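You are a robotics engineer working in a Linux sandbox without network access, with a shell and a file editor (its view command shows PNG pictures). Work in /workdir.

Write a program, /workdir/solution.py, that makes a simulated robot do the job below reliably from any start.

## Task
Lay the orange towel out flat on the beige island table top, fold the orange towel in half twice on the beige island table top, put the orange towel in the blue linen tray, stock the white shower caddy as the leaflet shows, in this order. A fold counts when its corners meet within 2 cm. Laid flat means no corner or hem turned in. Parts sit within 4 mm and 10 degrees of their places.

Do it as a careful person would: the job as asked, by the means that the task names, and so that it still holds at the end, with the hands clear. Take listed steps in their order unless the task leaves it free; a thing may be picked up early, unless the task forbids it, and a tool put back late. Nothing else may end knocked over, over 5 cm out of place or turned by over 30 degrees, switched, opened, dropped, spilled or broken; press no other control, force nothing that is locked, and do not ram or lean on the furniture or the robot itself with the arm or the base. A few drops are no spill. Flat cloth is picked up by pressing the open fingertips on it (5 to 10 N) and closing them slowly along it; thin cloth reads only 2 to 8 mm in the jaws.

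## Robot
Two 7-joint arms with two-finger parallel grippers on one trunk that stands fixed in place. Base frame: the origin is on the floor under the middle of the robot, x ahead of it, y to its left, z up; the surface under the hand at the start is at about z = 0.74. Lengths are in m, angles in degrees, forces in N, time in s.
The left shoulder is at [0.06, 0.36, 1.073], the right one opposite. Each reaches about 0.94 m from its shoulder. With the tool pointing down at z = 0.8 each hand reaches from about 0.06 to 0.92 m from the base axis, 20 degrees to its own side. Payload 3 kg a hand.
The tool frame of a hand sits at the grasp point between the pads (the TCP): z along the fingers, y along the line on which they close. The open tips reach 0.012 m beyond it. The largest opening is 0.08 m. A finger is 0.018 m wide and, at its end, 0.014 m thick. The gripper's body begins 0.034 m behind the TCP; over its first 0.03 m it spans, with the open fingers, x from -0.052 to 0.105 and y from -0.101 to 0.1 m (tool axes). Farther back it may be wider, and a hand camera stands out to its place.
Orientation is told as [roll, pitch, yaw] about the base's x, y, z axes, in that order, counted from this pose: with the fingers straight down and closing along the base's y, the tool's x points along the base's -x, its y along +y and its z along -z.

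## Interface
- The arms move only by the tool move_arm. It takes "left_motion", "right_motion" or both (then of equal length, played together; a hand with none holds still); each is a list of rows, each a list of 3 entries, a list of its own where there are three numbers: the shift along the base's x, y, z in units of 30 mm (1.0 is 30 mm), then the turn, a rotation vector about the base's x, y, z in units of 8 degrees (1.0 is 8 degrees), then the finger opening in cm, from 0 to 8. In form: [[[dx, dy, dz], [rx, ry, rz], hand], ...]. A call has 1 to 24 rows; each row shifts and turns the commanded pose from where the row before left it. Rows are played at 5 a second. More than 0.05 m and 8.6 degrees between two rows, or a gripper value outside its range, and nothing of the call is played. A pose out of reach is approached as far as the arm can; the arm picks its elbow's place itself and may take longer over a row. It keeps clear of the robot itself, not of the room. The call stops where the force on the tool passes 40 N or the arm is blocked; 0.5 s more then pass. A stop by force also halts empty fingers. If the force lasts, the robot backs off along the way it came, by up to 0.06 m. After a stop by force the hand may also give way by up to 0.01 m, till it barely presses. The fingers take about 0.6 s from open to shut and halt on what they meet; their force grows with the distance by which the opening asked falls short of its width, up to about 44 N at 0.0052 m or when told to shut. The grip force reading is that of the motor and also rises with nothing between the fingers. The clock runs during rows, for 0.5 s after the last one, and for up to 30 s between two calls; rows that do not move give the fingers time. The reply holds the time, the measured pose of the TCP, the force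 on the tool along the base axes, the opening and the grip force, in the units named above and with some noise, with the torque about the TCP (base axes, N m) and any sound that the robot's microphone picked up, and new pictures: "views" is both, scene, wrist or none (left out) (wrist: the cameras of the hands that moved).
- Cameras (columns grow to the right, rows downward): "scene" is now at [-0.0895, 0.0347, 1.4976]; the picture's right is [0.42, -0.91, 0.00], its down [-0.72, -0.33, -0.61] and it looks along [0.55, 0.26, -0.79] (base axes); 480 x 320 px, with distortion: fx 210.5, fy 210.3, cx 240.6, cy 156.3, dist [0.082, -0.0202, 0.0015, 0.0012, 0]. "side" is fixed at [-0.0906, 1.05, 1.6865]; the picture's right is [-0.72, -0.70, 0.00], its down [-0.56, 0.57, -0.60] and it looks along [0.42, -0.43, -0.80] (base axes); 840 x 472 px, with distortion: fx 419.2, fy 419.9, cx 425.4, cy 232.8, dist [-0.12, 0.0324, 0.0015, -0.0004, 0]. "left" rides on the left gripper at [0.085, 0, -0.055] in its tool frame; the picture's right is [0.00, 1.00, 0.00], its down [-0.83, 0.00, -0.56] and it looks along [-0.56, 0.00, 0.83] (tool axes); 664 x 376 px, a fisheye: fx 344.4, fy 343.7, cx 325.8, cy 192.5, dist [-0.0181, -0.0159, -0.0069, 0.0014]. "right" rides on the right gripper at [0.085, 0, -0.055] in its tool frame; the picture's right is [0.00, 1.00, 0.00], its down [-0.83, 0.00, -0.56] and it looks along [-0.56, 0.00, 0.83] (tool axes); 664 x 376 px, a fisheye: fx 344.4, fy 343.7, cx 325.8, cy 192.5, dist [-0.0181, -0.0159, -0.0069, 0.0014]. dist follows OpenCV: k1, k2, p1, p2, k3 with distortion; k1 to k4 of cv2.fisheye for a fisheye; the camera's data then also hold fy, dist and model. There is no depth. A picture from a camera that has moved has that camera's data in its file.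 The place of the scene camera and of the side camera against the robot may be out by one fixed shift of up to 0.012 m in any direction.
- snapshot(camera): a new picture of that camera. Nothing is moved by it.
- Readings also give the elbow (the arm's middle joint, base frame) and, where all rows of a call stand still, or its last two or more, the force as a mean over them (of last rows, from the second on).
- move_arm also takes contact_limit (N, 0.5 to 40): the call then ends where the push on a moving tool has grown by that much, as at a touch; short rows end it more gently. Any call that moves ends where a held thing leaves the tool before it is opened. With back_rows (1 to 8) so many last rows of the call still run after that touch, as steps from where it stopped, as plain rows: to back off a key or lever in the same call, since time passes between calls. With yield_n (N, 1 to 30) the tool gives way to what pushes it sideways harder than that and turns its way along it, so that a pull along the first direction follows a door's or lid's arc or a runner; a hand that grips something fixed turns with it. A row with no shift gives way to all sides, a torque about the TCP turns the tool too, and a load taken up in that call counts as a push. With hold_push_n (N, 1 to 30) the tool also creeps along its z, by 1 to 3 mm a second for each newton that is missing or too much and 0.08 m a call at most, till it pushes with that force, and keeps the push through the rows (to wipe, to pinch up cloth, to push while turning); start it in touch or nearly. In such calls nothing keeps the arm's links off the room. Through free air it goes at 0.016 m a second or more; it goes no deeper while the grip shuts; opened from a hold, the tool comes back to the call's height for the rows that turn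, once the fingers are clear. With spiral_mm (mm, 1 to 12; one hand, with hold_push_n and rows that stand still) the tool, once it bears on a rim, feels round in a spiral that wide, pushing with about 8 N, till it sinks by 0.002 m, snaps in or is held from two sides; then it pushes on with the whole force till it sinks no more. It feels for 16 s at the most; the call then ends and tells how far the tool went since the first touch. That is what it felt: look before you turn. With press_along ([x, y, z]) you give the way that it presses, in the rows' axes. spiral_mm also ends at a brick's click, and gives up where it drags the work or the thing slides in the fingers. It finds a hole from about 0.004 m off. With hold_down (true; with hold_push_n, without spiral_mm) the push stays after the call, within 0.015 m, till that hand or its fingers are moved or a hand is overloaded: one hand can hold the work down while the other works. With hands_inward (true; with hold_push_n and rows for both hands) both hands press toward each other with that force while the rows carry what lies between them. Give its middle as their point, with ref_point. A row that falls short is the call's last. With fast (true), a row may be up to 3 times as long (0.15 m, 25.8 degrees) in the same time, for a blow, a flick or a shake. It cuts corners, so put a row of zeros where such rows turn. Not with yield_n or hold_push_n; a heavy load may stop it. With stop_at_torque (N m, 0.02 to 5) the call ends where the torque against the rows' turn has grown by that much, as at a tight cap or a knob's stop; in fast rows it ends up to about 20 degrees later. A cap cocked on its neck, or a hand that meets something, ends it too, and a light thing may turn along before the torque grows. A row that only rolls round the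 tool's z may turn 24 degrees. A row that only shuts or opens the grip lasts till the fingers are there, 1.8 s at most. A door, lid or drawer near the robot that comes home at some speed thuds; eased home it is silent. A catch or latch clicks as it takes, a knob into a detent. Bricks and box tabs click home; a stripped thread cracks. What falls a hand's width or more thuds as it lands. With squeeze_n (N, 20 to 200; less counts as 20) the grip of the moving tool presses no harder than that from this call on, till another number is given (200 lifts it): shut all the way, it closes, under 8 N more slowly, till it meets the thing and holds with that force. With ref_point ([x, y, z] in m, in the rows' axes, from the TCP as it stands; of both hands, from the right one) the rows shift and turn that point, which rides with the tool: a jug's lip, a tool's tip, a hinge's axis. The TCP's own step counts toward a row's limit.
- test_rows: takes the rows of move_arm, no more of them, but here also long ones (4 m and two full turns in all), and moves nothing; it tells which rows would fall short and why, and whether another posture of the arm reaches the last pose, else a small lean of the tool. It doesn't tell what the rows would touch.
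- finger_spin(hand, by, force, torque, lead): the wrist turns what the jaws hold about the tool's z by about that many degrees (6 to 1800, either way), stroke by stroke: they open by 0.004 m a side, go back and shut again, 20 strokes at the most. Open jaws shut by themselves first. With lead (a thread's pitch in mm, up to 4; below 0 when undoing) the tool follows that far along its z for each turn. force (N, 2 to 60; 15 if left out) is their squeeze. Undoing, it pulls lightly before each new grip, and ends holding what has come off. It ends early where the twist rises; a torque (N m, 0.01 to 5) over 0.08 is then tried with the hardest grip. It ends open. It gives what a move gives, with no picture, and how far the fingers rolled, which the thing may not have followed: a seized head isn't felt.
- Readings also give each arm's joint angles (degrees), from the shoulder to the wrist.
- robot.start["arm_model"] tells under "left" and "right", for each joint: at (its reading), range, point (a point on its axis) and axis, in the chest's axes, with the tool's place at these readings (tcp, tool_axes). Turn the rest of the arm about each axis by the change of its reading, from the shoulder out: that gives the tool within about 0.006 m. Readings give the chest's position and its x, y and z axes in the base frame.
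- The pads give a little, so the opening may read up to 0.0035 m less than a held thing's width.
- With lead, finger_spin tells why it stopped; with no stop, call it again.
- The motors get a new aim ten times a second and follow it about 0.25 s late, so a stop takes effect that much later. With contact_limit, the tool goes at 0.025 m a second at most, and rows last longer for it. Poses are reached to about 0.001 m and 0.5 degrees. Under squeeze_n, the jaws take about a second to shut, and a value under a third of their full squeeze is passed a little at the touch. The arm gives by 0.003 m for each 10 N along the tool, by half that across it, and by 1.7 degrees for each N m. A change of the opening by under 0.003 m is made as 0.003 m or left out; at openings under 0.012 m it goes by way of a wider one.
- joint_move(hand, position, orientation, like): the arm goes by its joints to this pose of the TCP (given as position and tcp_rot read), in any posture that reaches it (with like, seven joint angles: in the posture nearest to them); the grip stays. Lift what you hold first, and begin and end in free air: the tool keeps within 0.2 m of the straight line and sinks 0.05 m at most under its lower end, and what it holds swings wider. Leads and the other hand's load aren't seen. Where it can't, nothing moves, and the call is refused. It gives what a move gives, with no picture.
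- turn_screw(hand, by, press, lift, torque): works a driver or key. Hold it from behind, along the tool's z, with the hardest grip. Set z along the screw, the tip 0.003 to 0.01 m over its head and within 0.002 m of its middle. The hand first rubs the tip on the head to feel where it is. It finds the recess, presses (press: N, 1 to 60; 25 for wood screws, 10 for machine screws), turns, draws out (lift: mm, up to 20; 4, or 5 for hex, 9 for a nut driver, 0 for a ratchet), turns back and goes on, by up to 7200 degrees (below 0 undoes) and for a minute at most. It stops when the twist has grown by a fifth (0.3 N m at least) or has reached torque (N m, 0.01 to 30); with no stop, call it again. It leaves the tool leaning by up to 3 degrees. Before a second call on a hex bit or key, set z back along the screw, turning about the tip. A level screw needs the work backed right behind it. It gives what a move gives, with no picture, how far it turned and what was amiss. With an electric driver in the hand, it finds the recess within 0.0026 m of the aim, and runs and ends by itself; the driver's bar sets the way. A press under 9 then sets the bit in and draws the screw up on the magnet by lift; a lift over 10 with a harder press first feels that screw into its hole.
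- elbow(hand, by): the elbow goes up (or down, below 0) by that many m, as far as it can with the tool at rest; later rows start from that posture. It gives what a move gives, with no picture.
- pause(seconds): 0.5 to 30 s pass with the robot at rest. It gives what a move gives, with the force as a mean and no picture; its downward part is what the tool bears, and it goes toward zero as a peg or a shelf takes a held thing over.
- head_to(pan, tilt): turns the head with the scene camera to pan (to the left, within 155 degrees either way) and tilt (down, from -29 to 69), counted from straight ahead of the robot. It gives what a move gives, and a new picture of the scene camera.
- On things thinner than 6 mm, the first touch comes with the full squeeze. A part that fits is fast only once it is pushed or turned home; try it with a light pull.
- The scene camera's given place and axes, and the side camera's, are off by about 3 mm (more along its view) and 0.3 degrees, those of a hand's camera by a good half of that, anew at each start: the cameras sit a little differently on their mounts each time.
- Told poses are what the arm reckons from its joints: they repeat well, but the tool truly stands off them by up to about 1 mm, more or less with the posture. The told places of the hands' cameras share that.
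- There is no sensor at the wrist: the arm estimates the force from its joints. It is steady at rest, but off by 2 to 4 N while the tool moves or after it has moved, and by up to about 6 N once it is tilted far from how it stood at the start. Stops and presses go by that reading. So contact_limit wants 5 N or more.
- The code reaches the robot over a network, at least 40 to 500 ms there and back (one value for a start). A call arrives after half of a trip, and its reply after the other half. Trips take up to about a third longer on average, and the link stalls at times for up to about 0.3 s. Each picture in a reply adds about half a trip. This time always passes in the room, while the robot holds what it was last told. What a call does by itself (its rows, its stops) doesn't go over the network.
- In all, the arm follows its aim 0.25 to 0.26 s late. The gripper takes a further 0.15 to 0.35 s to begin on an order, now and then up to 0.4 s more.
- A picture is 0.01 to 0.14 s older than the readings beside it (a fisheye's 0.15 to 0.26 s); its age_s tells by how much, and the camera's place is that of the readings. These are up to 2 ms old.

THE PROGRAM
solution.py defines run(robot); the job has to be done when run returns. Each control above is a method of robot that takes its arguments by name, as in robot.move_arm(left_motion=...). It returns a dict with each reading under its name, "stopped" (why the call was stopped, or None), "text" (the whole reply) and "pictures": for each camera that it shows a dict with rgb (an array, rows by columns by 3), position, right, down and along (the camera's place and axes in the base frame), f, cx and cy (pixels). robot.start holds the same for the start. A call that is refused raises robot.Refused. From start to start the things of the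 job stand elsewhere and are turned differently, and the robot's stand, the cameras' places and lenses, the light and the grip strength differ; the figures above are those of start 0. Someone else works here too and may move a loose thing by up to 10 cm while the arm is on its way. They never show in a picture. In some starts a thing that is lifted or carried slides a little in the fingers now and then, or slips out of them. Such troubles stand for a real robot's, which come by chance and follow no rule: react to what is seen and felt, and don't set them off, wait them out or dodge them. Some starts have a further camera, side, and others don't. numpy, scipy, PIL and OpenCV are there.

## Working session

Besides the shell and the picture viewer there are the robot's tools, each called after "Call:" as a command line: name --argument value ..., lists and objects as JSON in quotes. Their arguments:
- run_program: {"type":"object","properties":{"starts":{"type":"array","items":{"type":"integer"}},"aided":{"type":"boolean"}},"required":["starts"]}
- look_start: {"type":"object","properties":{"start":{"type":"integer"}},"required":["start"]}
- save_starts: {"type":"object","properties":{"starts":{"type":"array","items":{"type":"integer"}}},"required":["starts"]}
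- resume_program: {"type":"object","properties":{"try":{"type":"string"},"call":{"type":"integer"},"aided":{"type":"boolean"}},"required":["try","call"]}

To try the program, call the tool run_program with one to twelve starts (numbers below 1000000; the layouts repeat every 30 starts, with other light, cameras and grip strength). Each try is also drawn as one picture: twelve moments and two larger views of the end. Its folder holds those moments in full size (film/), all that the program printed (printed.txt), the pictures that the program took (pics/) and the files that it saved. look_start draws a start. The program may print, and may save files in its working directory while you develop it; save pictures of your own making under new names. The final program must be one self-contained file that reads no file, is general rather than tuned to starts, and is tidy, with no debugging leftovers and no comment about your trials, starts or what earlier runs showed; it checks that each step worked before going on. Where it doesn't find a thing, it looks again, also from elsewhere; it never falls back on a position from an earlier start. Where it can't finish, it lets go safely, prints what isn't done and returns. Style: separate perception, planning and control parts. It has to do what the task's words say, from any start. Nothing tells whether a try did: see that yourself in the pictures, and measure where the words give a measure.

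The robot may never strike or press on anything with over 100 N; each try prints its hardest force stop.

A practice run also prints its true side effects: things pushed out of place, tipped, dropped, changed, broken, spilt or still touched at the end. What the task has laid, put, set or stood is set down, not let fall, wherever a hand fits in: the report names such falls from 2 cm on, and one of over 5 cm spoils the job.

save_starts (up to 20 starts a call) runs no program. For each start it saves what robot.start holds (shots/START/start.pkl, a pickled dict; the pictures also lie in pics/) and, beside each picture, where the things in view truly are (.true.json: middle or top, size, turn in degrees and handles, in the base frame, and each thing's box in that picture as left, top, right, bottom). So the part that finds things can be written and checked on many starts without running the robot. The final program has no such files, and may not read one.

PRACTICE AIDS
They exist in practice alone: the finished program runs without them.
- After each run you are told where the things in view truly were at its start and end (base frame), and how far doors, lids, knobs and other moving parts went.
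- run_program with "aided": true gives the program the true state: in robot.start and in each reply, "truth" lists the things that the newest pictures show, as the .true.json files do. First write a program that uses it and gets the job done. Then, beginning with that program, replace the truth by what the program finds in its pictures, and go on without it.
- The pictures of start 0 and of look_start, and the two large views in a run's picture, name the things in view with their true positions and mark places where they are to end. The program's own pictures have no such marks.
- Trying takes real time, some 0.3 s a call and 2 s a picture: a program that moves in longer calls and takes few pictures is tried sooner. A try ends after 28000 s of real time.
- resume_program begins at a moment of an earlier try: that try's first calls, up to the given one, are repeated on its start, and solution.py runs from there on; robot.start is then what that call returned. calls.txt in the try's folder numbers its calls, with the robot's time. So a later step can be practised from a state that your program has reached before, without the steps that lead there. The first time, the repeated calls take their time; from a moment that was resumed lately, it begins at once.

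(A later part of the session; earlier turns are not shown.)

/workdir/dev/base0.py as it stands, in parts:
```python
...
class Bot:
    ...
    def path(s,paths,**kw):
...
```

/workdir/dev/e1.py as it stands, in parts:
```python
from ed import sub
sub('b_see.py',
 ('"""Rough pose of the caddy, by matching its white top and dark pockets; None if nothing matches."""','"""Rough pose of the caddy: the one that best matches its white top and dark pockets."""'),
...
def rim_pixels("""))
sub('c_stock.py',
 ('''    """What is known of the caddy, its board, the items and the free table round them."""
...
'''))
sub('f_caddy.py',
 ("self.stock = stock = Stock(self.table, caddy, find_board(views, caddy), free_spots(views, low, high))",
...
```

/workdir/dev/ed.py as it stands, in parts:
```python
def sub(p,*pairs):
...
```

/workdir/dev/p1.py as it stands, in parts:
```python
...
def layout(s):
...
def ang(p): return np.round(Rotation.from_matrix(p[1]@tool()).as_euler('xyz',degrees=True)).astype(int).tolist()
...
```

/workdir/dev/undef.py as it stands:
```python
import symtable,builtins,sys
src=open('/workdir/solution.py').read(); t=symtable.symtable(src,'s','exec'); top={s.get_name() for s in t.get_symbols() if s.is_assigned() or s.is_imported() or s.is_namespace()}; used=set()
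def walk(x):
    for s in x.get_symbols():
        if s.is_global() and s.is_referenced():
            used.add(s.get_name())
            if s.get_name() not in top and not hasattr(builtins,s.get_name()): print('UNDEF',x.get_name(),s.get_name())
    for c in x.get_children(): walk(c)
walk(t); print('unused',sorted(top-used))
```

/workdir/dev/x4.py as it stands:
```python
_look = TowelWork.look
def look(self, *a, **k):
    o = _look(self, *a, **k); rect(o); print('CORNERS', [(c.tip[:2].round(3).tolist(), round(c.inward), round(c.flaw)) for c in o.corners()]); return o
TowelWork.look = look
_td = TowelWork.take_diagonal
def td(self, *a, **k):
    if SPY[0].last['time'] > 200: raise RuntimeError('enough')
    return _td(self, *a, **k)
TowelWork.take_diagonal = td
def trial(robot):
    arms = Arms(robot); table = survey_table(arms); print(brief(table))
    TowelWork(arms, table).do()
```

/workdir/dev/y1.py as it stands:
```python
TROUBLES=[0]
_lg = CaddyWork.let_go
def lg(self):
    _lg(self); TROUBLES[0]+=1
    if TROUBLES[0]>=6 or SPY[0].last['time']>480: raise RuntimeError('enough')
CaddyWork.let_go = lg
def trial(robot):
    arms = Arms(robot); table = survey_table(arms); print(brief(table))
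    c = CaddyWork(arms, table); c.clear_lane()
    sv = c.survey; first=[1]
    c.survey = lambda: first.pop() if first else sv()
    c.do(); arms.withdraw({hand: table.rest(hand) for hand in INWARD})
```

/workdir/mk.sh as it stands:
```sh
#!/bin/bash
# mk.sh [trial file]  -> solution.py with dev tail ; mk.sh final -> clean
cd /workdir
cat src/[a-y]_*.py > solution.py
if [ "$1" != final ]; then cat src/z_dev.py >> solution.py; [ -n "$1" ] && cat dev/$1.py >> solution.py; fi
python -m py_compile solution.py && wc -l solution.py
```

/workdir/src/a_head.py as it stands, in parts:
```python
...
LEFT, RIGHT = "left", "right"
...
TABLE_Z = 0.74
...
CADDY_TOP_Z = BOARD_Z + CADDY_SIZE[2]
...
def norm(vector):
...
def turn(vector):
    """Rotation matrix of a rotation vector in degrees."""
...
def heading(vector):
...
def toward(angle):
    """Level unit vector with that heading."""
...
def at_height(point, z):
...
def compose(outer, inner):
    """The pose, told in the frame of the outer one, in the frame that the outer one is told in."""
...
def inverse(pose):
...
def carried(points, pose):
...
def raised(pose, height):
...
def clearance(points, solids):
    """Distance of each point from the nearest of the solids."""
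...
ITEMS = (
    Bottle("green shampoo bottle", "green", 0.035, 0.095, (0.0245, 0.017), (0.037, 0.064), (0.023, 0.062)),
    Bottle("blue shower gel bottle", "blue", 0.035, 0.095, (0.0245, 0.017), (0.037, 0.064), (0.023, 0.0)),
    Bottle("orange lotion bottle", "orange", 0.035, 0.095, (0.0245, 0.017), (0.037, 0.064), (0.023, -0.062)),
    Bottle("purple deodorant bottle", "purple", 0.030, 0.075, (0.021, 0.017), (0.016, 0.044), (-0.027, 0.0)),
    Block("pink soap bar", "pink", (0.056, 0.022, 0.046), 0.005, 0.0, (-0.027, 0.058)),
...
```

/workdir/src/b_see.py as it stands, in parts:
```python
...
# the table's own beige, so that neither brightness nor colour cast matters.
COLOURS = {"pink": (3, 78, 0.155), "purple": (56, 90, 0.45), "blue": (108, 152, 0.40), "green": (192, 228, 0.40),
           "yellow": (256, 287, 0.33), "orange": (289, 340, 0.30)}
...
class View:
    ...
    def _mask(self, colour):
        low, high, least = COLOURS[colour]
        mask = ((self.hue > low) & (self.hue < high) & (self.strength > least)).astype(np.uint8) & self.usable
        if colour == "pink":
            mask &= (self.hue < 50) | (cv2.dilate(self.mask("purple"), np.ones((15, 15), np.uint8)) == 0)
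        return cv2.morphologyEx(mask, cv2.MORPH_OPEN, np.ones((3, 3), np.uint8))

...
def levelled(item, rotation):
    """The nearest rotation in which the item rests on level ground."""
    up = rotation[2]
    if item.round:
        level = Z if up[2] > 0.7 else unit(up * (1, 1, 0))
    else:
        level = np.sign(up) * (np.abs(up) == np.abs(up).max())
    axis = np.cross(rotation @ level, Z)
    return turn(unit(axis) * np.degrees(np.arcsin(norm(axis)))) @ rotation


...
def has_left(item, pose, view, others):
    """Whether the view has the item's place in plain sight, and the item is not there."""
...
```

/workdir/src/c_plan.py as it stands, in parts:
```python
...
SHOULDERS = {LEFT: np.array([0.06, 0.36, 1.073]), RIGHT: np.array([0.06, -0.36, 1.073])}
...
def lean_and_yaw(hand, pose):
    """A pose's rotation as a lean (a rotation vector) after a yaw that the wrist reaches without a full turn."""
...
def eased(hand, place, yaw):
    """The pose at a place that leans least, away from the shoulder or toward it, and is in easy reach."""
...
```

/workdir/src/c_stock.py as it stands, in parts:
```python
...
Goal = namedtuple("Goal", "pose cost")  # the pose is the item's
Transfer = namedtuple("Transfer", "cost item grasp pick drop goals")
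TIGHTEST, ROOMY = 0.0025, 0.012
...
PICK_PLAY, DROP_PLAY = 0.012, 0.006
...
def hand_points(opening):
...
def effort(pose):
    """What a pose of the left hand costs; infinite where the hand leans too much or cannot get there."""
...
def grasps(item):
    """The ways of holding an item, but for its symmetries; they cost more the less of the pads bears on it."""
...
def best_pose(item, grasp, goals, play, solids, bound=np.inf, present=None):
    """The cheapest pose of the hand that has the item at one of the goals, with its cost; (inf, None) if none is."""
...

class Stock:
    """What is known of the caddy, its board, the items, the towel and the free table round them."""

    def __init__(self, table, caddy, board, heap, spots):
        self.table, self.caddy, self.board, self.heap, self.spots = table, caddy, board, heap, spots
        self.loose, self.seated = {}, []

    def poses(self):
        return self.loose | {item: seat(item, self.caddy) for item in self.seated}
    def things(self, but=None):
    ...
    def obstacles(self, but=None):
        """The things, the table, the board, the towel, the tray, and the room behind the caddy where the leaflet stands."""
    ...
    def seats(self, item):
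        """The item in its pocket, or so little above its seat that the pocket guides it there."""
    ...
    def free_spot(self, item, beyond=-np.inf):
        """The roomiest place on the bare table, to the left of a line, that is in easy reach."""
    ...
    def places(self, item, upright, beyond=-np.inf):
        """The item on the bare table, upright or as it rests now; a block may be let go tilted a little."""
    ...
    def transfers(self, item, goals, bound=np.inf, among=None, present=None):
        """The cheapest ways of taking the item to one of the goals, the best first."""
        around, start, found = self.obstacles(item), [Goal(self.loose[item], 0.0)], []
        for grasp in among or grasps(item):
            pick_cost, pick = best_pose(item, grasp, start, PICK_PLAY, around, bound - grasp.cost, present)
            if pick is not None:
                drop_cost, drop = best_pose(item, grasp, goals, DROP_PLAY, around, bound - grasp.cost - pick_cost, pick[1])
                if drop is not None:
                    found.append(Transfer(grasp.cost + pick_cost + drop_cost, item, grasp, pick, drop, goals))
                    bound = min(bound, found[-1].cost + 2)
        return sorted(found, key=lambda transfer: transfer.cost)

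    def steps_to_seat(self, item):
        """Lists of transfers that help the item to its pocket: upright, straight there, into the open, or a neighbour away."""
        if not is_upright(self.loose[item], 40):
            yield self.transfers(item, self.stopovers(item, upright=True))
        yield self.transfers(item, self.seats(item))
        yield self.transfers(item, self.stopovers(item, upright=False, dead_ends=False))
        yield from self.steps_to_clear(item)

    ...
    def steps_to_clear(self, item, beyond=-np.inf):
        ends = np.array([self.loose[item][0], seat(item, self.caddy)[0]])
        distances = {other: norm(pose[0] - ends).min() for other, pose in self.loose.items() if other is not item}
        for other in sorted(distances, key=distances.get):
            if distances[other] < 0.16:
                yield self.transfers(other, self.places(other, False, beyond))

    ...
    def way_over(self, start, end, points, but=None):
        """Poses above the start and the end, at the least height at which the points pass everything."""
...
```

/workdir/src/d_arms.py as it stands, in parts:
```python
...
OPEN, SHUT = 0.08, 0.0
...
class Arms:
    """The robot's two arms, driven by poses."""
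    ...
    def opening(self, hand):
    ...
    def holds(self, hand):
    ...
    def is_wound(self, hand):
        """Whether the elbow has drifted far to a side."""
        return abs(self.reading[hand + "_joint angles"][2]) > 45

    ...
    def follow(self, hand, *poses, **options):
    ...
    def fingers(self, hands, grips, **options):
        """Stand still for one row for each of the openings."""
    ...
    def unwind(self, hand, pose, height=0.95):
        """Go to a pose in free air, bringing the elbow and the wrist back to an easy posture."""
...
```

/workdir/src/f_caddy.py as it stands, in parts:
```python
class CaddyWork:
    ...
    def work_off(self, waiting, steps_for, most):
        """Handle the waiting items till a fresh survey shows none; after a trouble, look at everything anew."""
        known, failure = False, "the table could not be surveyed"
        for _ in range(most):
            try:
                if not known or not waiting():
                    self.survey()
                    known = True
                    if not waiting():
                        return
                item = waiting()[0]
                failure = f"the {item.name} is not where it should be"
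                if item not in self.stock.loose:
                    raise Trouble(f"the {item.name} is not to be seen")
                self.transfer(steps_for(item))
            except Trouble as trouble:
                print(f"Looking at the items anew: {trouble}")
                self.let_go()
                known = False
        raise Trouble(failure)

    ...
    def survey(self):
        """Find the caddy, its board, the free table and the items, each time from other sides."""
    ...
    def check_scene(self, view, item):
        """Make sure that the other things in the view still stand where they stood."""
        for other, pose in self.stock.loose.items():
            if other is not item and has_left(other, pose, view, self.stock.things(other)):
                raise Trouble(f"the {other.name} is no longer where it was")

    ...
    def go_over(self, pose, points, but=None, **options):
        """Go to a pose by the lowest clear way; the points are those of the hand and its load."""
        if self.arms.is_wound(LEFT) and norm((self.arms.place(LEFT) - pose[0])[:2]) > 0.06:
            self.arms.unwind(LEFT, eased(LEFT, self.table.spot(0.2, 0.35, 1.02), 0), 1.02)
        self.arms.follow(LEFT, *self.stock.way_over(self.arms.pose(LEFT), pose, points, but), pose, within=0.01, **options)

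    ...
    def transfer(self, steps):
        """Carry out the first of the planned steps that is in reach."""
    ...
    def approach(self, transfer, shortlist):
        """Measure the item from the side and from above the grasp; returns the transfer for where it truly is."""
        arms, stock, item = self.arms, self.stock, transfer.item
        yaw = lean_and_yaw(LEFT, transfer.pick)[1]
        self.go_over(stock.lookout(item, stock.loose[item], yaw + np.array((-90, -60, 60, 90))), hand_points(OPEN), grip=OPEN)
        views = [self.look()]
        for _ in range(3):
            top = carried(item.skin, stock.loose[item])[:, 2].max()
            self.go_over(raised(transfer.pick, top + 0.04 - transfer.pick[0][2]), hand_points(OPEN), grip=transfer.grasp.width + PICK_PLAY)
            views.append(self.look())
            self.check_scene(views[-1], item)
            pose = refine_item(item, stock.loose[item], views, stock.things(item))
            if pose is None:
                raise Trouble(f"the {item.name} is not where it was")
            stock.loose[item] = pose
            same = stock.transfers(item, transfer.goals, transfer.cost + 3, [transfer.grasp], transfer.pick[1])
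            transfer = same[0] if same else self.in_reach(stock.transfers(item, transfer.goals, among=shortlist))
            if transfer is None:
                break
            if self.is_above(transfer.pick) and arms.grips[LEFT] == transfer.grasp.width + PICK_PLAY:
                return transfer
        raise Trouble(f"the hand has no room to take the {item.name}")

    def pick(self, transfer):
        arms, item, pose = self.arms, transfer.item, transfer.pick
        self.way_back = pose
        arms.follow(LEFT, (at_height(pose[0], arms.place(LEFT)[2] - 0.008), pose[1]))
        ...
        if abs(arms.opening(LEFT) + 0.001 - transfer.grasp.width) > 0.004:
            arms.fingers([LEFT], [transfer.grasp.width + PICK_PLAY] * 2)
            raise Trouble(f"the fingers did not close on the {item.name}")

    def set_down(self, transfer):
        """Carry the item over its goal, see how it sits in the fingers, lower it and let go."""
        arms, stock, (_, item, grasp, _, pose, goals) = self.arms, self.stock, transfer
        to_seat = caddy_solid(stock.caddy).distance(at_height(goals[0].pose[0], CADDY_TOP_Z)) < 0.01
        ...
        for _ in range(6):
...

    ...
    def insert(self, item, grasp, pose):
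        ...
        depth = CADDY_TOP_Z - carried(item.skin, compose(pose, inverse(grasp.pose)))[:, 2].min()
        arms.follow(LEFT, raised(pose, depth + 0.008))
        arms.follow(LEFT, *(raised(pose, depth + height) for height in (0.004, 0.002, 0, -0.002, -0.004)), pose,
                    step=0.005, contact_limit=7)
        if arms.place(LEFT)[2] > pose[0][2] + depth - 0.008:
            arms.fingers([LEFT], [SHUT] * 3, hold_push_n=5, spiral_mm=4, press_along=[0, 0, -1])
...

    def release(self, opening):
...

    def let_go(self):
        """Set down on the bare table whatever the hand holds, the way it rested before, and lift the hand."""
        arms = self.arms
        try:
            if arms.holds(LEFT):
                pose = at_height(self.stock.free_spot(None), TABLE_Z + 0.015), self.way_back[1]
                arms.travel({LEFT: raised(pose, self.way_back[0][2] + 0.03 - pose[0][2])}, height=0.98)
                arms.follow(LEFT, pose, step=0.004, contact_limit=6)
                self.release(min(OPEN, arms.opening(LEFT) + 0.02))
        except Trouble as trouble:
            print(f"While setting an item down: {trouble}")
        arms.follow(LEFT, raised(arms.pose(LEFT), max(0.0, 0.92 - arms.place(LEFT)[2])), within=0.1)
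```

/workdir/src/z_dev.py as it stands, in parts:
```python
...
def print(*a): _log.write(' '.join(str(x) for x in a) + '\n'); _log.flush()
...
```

View /workdir/tmp/a.png

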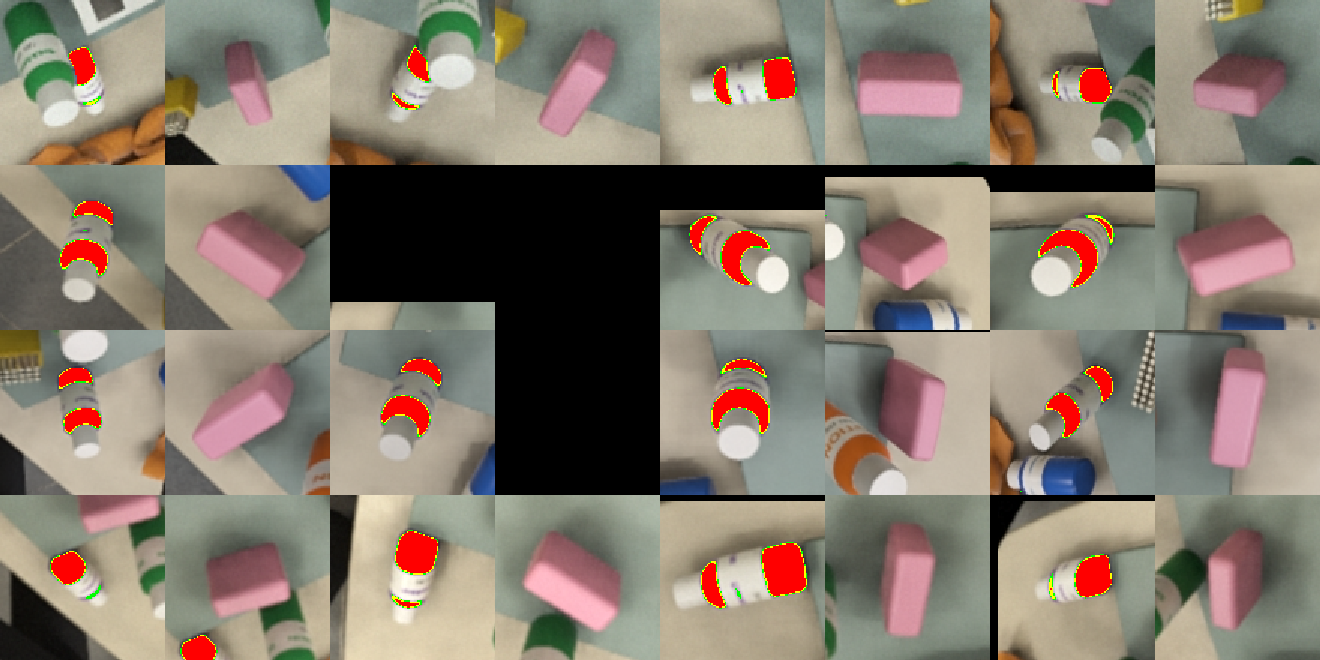

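```bash
cd /workdir/dev; cat > e2.py <<'E'
from ed import sub
sub('b_see.py',
 ('"purple": (56, 90, 0.45)','"purple": (56, 92, 0.31)'),
 ("        return cv2.morphologyEx(mask, cv2.MORPH_OPEN, np.ones((3, 3), np.uint8))",
  "        return mask if colour == \"purple\" else cv2.morphologyEx(mask, cv2.MORPH_OPEN, np.ones((3, 3), np.uint8))"))
sub('c_stock.py',
 ('"cost item grasp pick drop goals")','"cost item grasp opening pick drop goals")'),
 ('class Stock:','''def detour(start, end):
    """An upright pose, well out from the shoulder, by way of which the wrist leans over without flipping."""
    (lean0, yaw0), (lean1, yaw1) = lean_and_yaw(LEFT, start), lean_and_yaw(LEFT, end)
    place = at_height(SHOULDERS[LEFT] + toward(heading((start[0] + end[0]) / 2 - SHOULDERS[LEFT])) * 0.52, 0.97)
    return eased(LEFT, place, (yaw0 + yaw1) / 2) if norm(lean1 - lean0) > 55 else None


def way_in(item, grasp, pose):
    """Poses that dip a block's far front corner into its pocket, slide it to the walls and right the block."""
    middle, axes = compose(pose, inverse(grasp.pose))
    far, front = axes[:, 0] * np.copysign(1, -grasp.pose[0][0]), axes[:, 1] * np.copysign(1, -axes[0, 1])
    corner = middle + (far * item.size[0] + front * item.size[1] - Z * item.height) / 2
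    poses = []
    for inset, height, tilt in ((3.2, 8, 1), (3.2, -3, 1), (-1.5, -3.5, 1), (-1.2, -4, 0.5), (-0.8, -6, 0)):
        rotation = turn(np.cross(Z, 7 * far + 11 * front) * tilt)
        place = at_height(corner - (far + front) * inset / 1000, CADDY_TOP_Z + height / 1000)
        poses.append((place + rotation @ (pose[0] - corner), rotation @ pose[1]))
    return [*poses, (at_height(poses[-1][0], pose[0][2]), pose[1])]


class Stock:'''),
 (('        """The cheapest ways of taking the item to one of the goals','    def steps_to_seat'),
 '''        """The cheapest ways of taking the item to one of the goals, the best first; if need be, with the fingers barely open."""
        around, start, found = self.obstacles(item), [Goal(self.loose[item], 0.0)], []
        for play in (PICK_PLAY, DROP_PLAY):
            for grasp in among or grasps(item):
                pick_cost, pick = best_pose(item, grasp, start, play, around, bound - grasp.cost, present)
                if pick is not None:
                    drop_cost, drop = best_pose(item, grasp, goals, DROP_PLAY, around, bound - grasp.cost - pick_cost, pick[1])
                    if drop is not None:
                        found.append(Transfer(grasp.cost + pick_cost + drop_cost, item, grasp, grasp.width + play, pick, drop, goals))
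                        bound = min(bound, found[-1].cost + 2)
            if found:
                break
        return sorted(found, key=lambda transfer: transfer.cost)

'''),
 ('''            if distances[other] < 0.16:
                yield self.transfers(other, self.places(other, False, beyond))''',
  '''            if distances[other] < 0.16 and norm(self.free_spot(other, beyond) - self.loose[other][0]) > 0.06:
                yield self.transfers(other, self.places(other, False, beyond))'''))
sub('d_arms.py',
 ('''        """Whether the elbow has drifted far to a side."""
        return abs(self.reading[hand + "_joint angles"][2]) > 45''',
  '''        """Whether the elbow has drifted far to a side, or the wrist has flipped."""
        angles = self.reading[hand + "_joint angles"]
        return abs(angles[2]) > 45 or abs(angles[4]) > 135'''))
sub('f_caddy.py',
 ("""                if not known or not waiting():
                    self.survey()""","""                if not known or not waiting():
                    self.let_go()
                    self.survey()"""),
 ("""                self.let_go()
                known = False""","""                known = False"""),
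 ('''        """Make sure that the other things in the view still stand where they stood."""
        for other, pose in self.stock.loose.items():
            if other is not item and has_left(''','''        """Make sure that the other things near the hand still stand where they stood."""
        for other, pose in self.stock.loose.items():
            near = norm((pose[0] - self.arms.place(LEFT))[:2]) < 0.2
            if other is not item and near and has_left('''),
 ("""        self.arms.follow(LEFT, *self.stock.way_over(self.arms.pose(LEFT), pose, points, but), pose, within=0.01, **options)""",
  """        path = [self.arms.pose(LEFT)]
        for goal in filter(None, (detour(path[0], pose), pose)):
            path += self.stock.way_over(path[-1], goal, points, but)
        self.arms.follow(LEFT, *path[1:], pose, within=0.01, **options)"""),
 ("hand_points(OPEN), grip=transfer.grasp.width + PICK_PLAY)","hand_points(OPEN), grip=transfer.opening)"),
 ("arms.grips[LEFT] == transfer.grasp.width + PICK_PLAY:","arms.grips[LEFT] == transfer.opening:"),
 ("            arms.fingers([LEFT], [transfer.grasp.width + PICK_PLAY] * 2)","            arms.fingers([LEFT], [transfer.opening] * 2)"),
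 ("arms, stock, (_, item, grasp, _, pose, goals) = self.arms, self.stock, transfer","arms, stock, (_, item, grasp, _, _, pose, goals) = self.arms, self.stock, transfer"),
 (("        arms.follow(LEFT, raised(pose, depth + 0.008))","        if arms.place(LEFT)[2] > pose[0][2] + depth - 0.008:"),
  """        if item.round:
            poses = [raised(pose, depth + height) for height in (0.008, 0.004, 0.002, 0, -0.002, -0.004)] + [pose]
        else:
            poses = way_in(item, grasp, pose)
        arms.follow(LEFT, poses[0])
        arms.follow(LEFT, *poses[1:], step=0.004, contact_limit=7)
"""),
 (("    def let_go(self):",None),'''    def let_go(self):
        """Set down on the bare table whatever the hand holds, the way up that it rested before."""
        arms = self.arms
        if not arms.holds(LEFT):
            return arms.follow(LEFT, raised(arms.pose(LEFT), max(0.0, 0.92 - arms.place(LEFT)[2])), within=0.1)
        place, (picked, rotation) = at_height(self.stock.free_spot(None), TABLE_Z + 0.015), self.way_back
        pose = min(((place, turn(angle * Z) @ rotation) for angle in range(0, 360, 30)), key=effort)
        arms.unwind(LEFT, raised(pose, 0.27), 1.02)
        arms.follow(LEFT, raised(pose, picked[2] + 0.03 - place[2]))
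        arms.follow(LEFT, pose, step=0.004, contact_limit=6)
        return self.release(min(OPEN, arms.opening(LEFT) + 0.02))


'''))
E
python e2.py; python t11.py; cat > t13.py <<'E'
from p1 import *
st=layout(21); 
for it in ITEMS[:4]: del st.loose[it]; st.seated.append(it)
for it in ITEMS[4:]:
    tr=st.transfers(it,st.seats(it))[0]; print(it.colour,tr.cost,tr.grasp.pose[0])
    for p in way_in(it,tr.grasp,tr.drop):
        h=compose(p,inverse(tr.grasp.pose)); o=st.things(it)
        print(p[0].round(4),ang(p),'hand',round(clearance(carried(hand_points(tr.grasp.width),p),o).min()*1e3,1),'item',round(clearance(carried(it.skin,h),o[1:]).min()*1e3,1),'low',((carried(it.skin,h)[:,2].min()-CADDY_TOP_Z)*1e3).round(1), round(effort(p),1))
    del st.loose[it]; st.seated.append(it)
E
python t13.py; (python t4.py 043 123,150,152,161,167 > ../tmp/o1.txt & python t4.py 043 173,174,177,178,163 > ../tmp/o2.txt; wait; cat ../tmp/o1.txt ../tmp/o2.txt | grep -E "purple|MISS|NO|pink|FALSE")
```

```text
[array([0.492, 0.528, 0.763]), array([0.489, 0.567, 0.781])]
[0.495 0.519 0.755] 0.3373884653663629 0.11467889908256881 7
[0.488 0.571 0.755] 0.348811692170033 0.3815789473684211 6
pink 11.481751062104975 [0.024 0.    0.021]
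[0.578 0.679 0.843] [-12, 22, 85] hand 14.3 item 17.2 low 8.0 3.1
[0.578 0.679 0.832] [-12, 22, 85] hand 12.9 item 16.6 low -3.0 3.1
[0.573 0.675 0.832] [-12, 22, 85] hand 17.2 item 10.9 low -3.5 3.1
[0.578 0.678 0.828] [-6, 26, 87] hand 12.7 item 13.3 low -4.0 2.4
[0.583 0.681 0.822] [0, 30, 90] hand 8.4 item 15.9 low -6.0 1.8
[0.583 0.681 0.804] [0, 30, 90] hand 5.1 item 15.9 low -24.0 1.8
yellow 14.985194231946302 [-0.024  0.     0.012]
[0.58  0.52  0.835] [-12, -22, 95] hand 12.4 item 14.1 low 8.0 3.6
[0.58  0.52  0.824] [-12, -22, 95] hand 12.4 item 13.5 low -3.0 3.7
[0.575 0.524 0.823] [-12, -22, 95] hand 16.6 item 7.8 low -3.5 3.7
[0.579 0.521 0.819] [-6, -26, 93] hand 11.7 item 10.2 low -4.0 2.8
[0.583 0.519 0.813] [0, -30, 90] hand 7.0 item 12.8 low -6.0 2.1
[0.583 0.519 0.805] [0, -30, 90] hand 6.0 item 12.8 low -14.0 2.1
150 1  board[1. 2.] FALSEPOCKET pink hg=-0.6 hb=-1.5 ho=-0.2 hp=1.8 pink[  5.6   0.1 -12. ]t37 8s
173 2  board[1. 2.] FALSEPOCKET pink hg=-0.6 hb=-1.7 ho=-1.2 hp=1.3 pink[ 1.  -2.4 -2.8]t37 6s
```

```bash
cd /workdir; python - <<'E'
y=open('dev/y1.py').read(); x=open('dev/x4.py').read()
y=y[:y.index('TROUBLES=[0]')]
x=x[:x.index('_td = TowelWork')]
open('dev/full.py','w').write(y+x+'''
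LIMIT=[1e9]
_mv = Arms.move
def mv(self, *a, **k):
    if SPY[0].last['time'] > LIMIT[0]: raise RuntimeError('enough')
    return _mv(self, *a, **k)
Arms.move = mv
def guard(cls, name, secs):
    f = getattr(cls, name)
    def w(self): LIMIT[0] = SPY[0].last['time'] + secs; return f(self)
    setattr(cls, name, w)
guard(CaddyWork, 'clear_lane', 220); guard(TowelWork, 'do', 470); guard(CaddyWork, 'do', 430)
''')
E
./mk.sh full; python dev/undef.py
```

```text
2142 solution.py
unused ['START', 'run']
```

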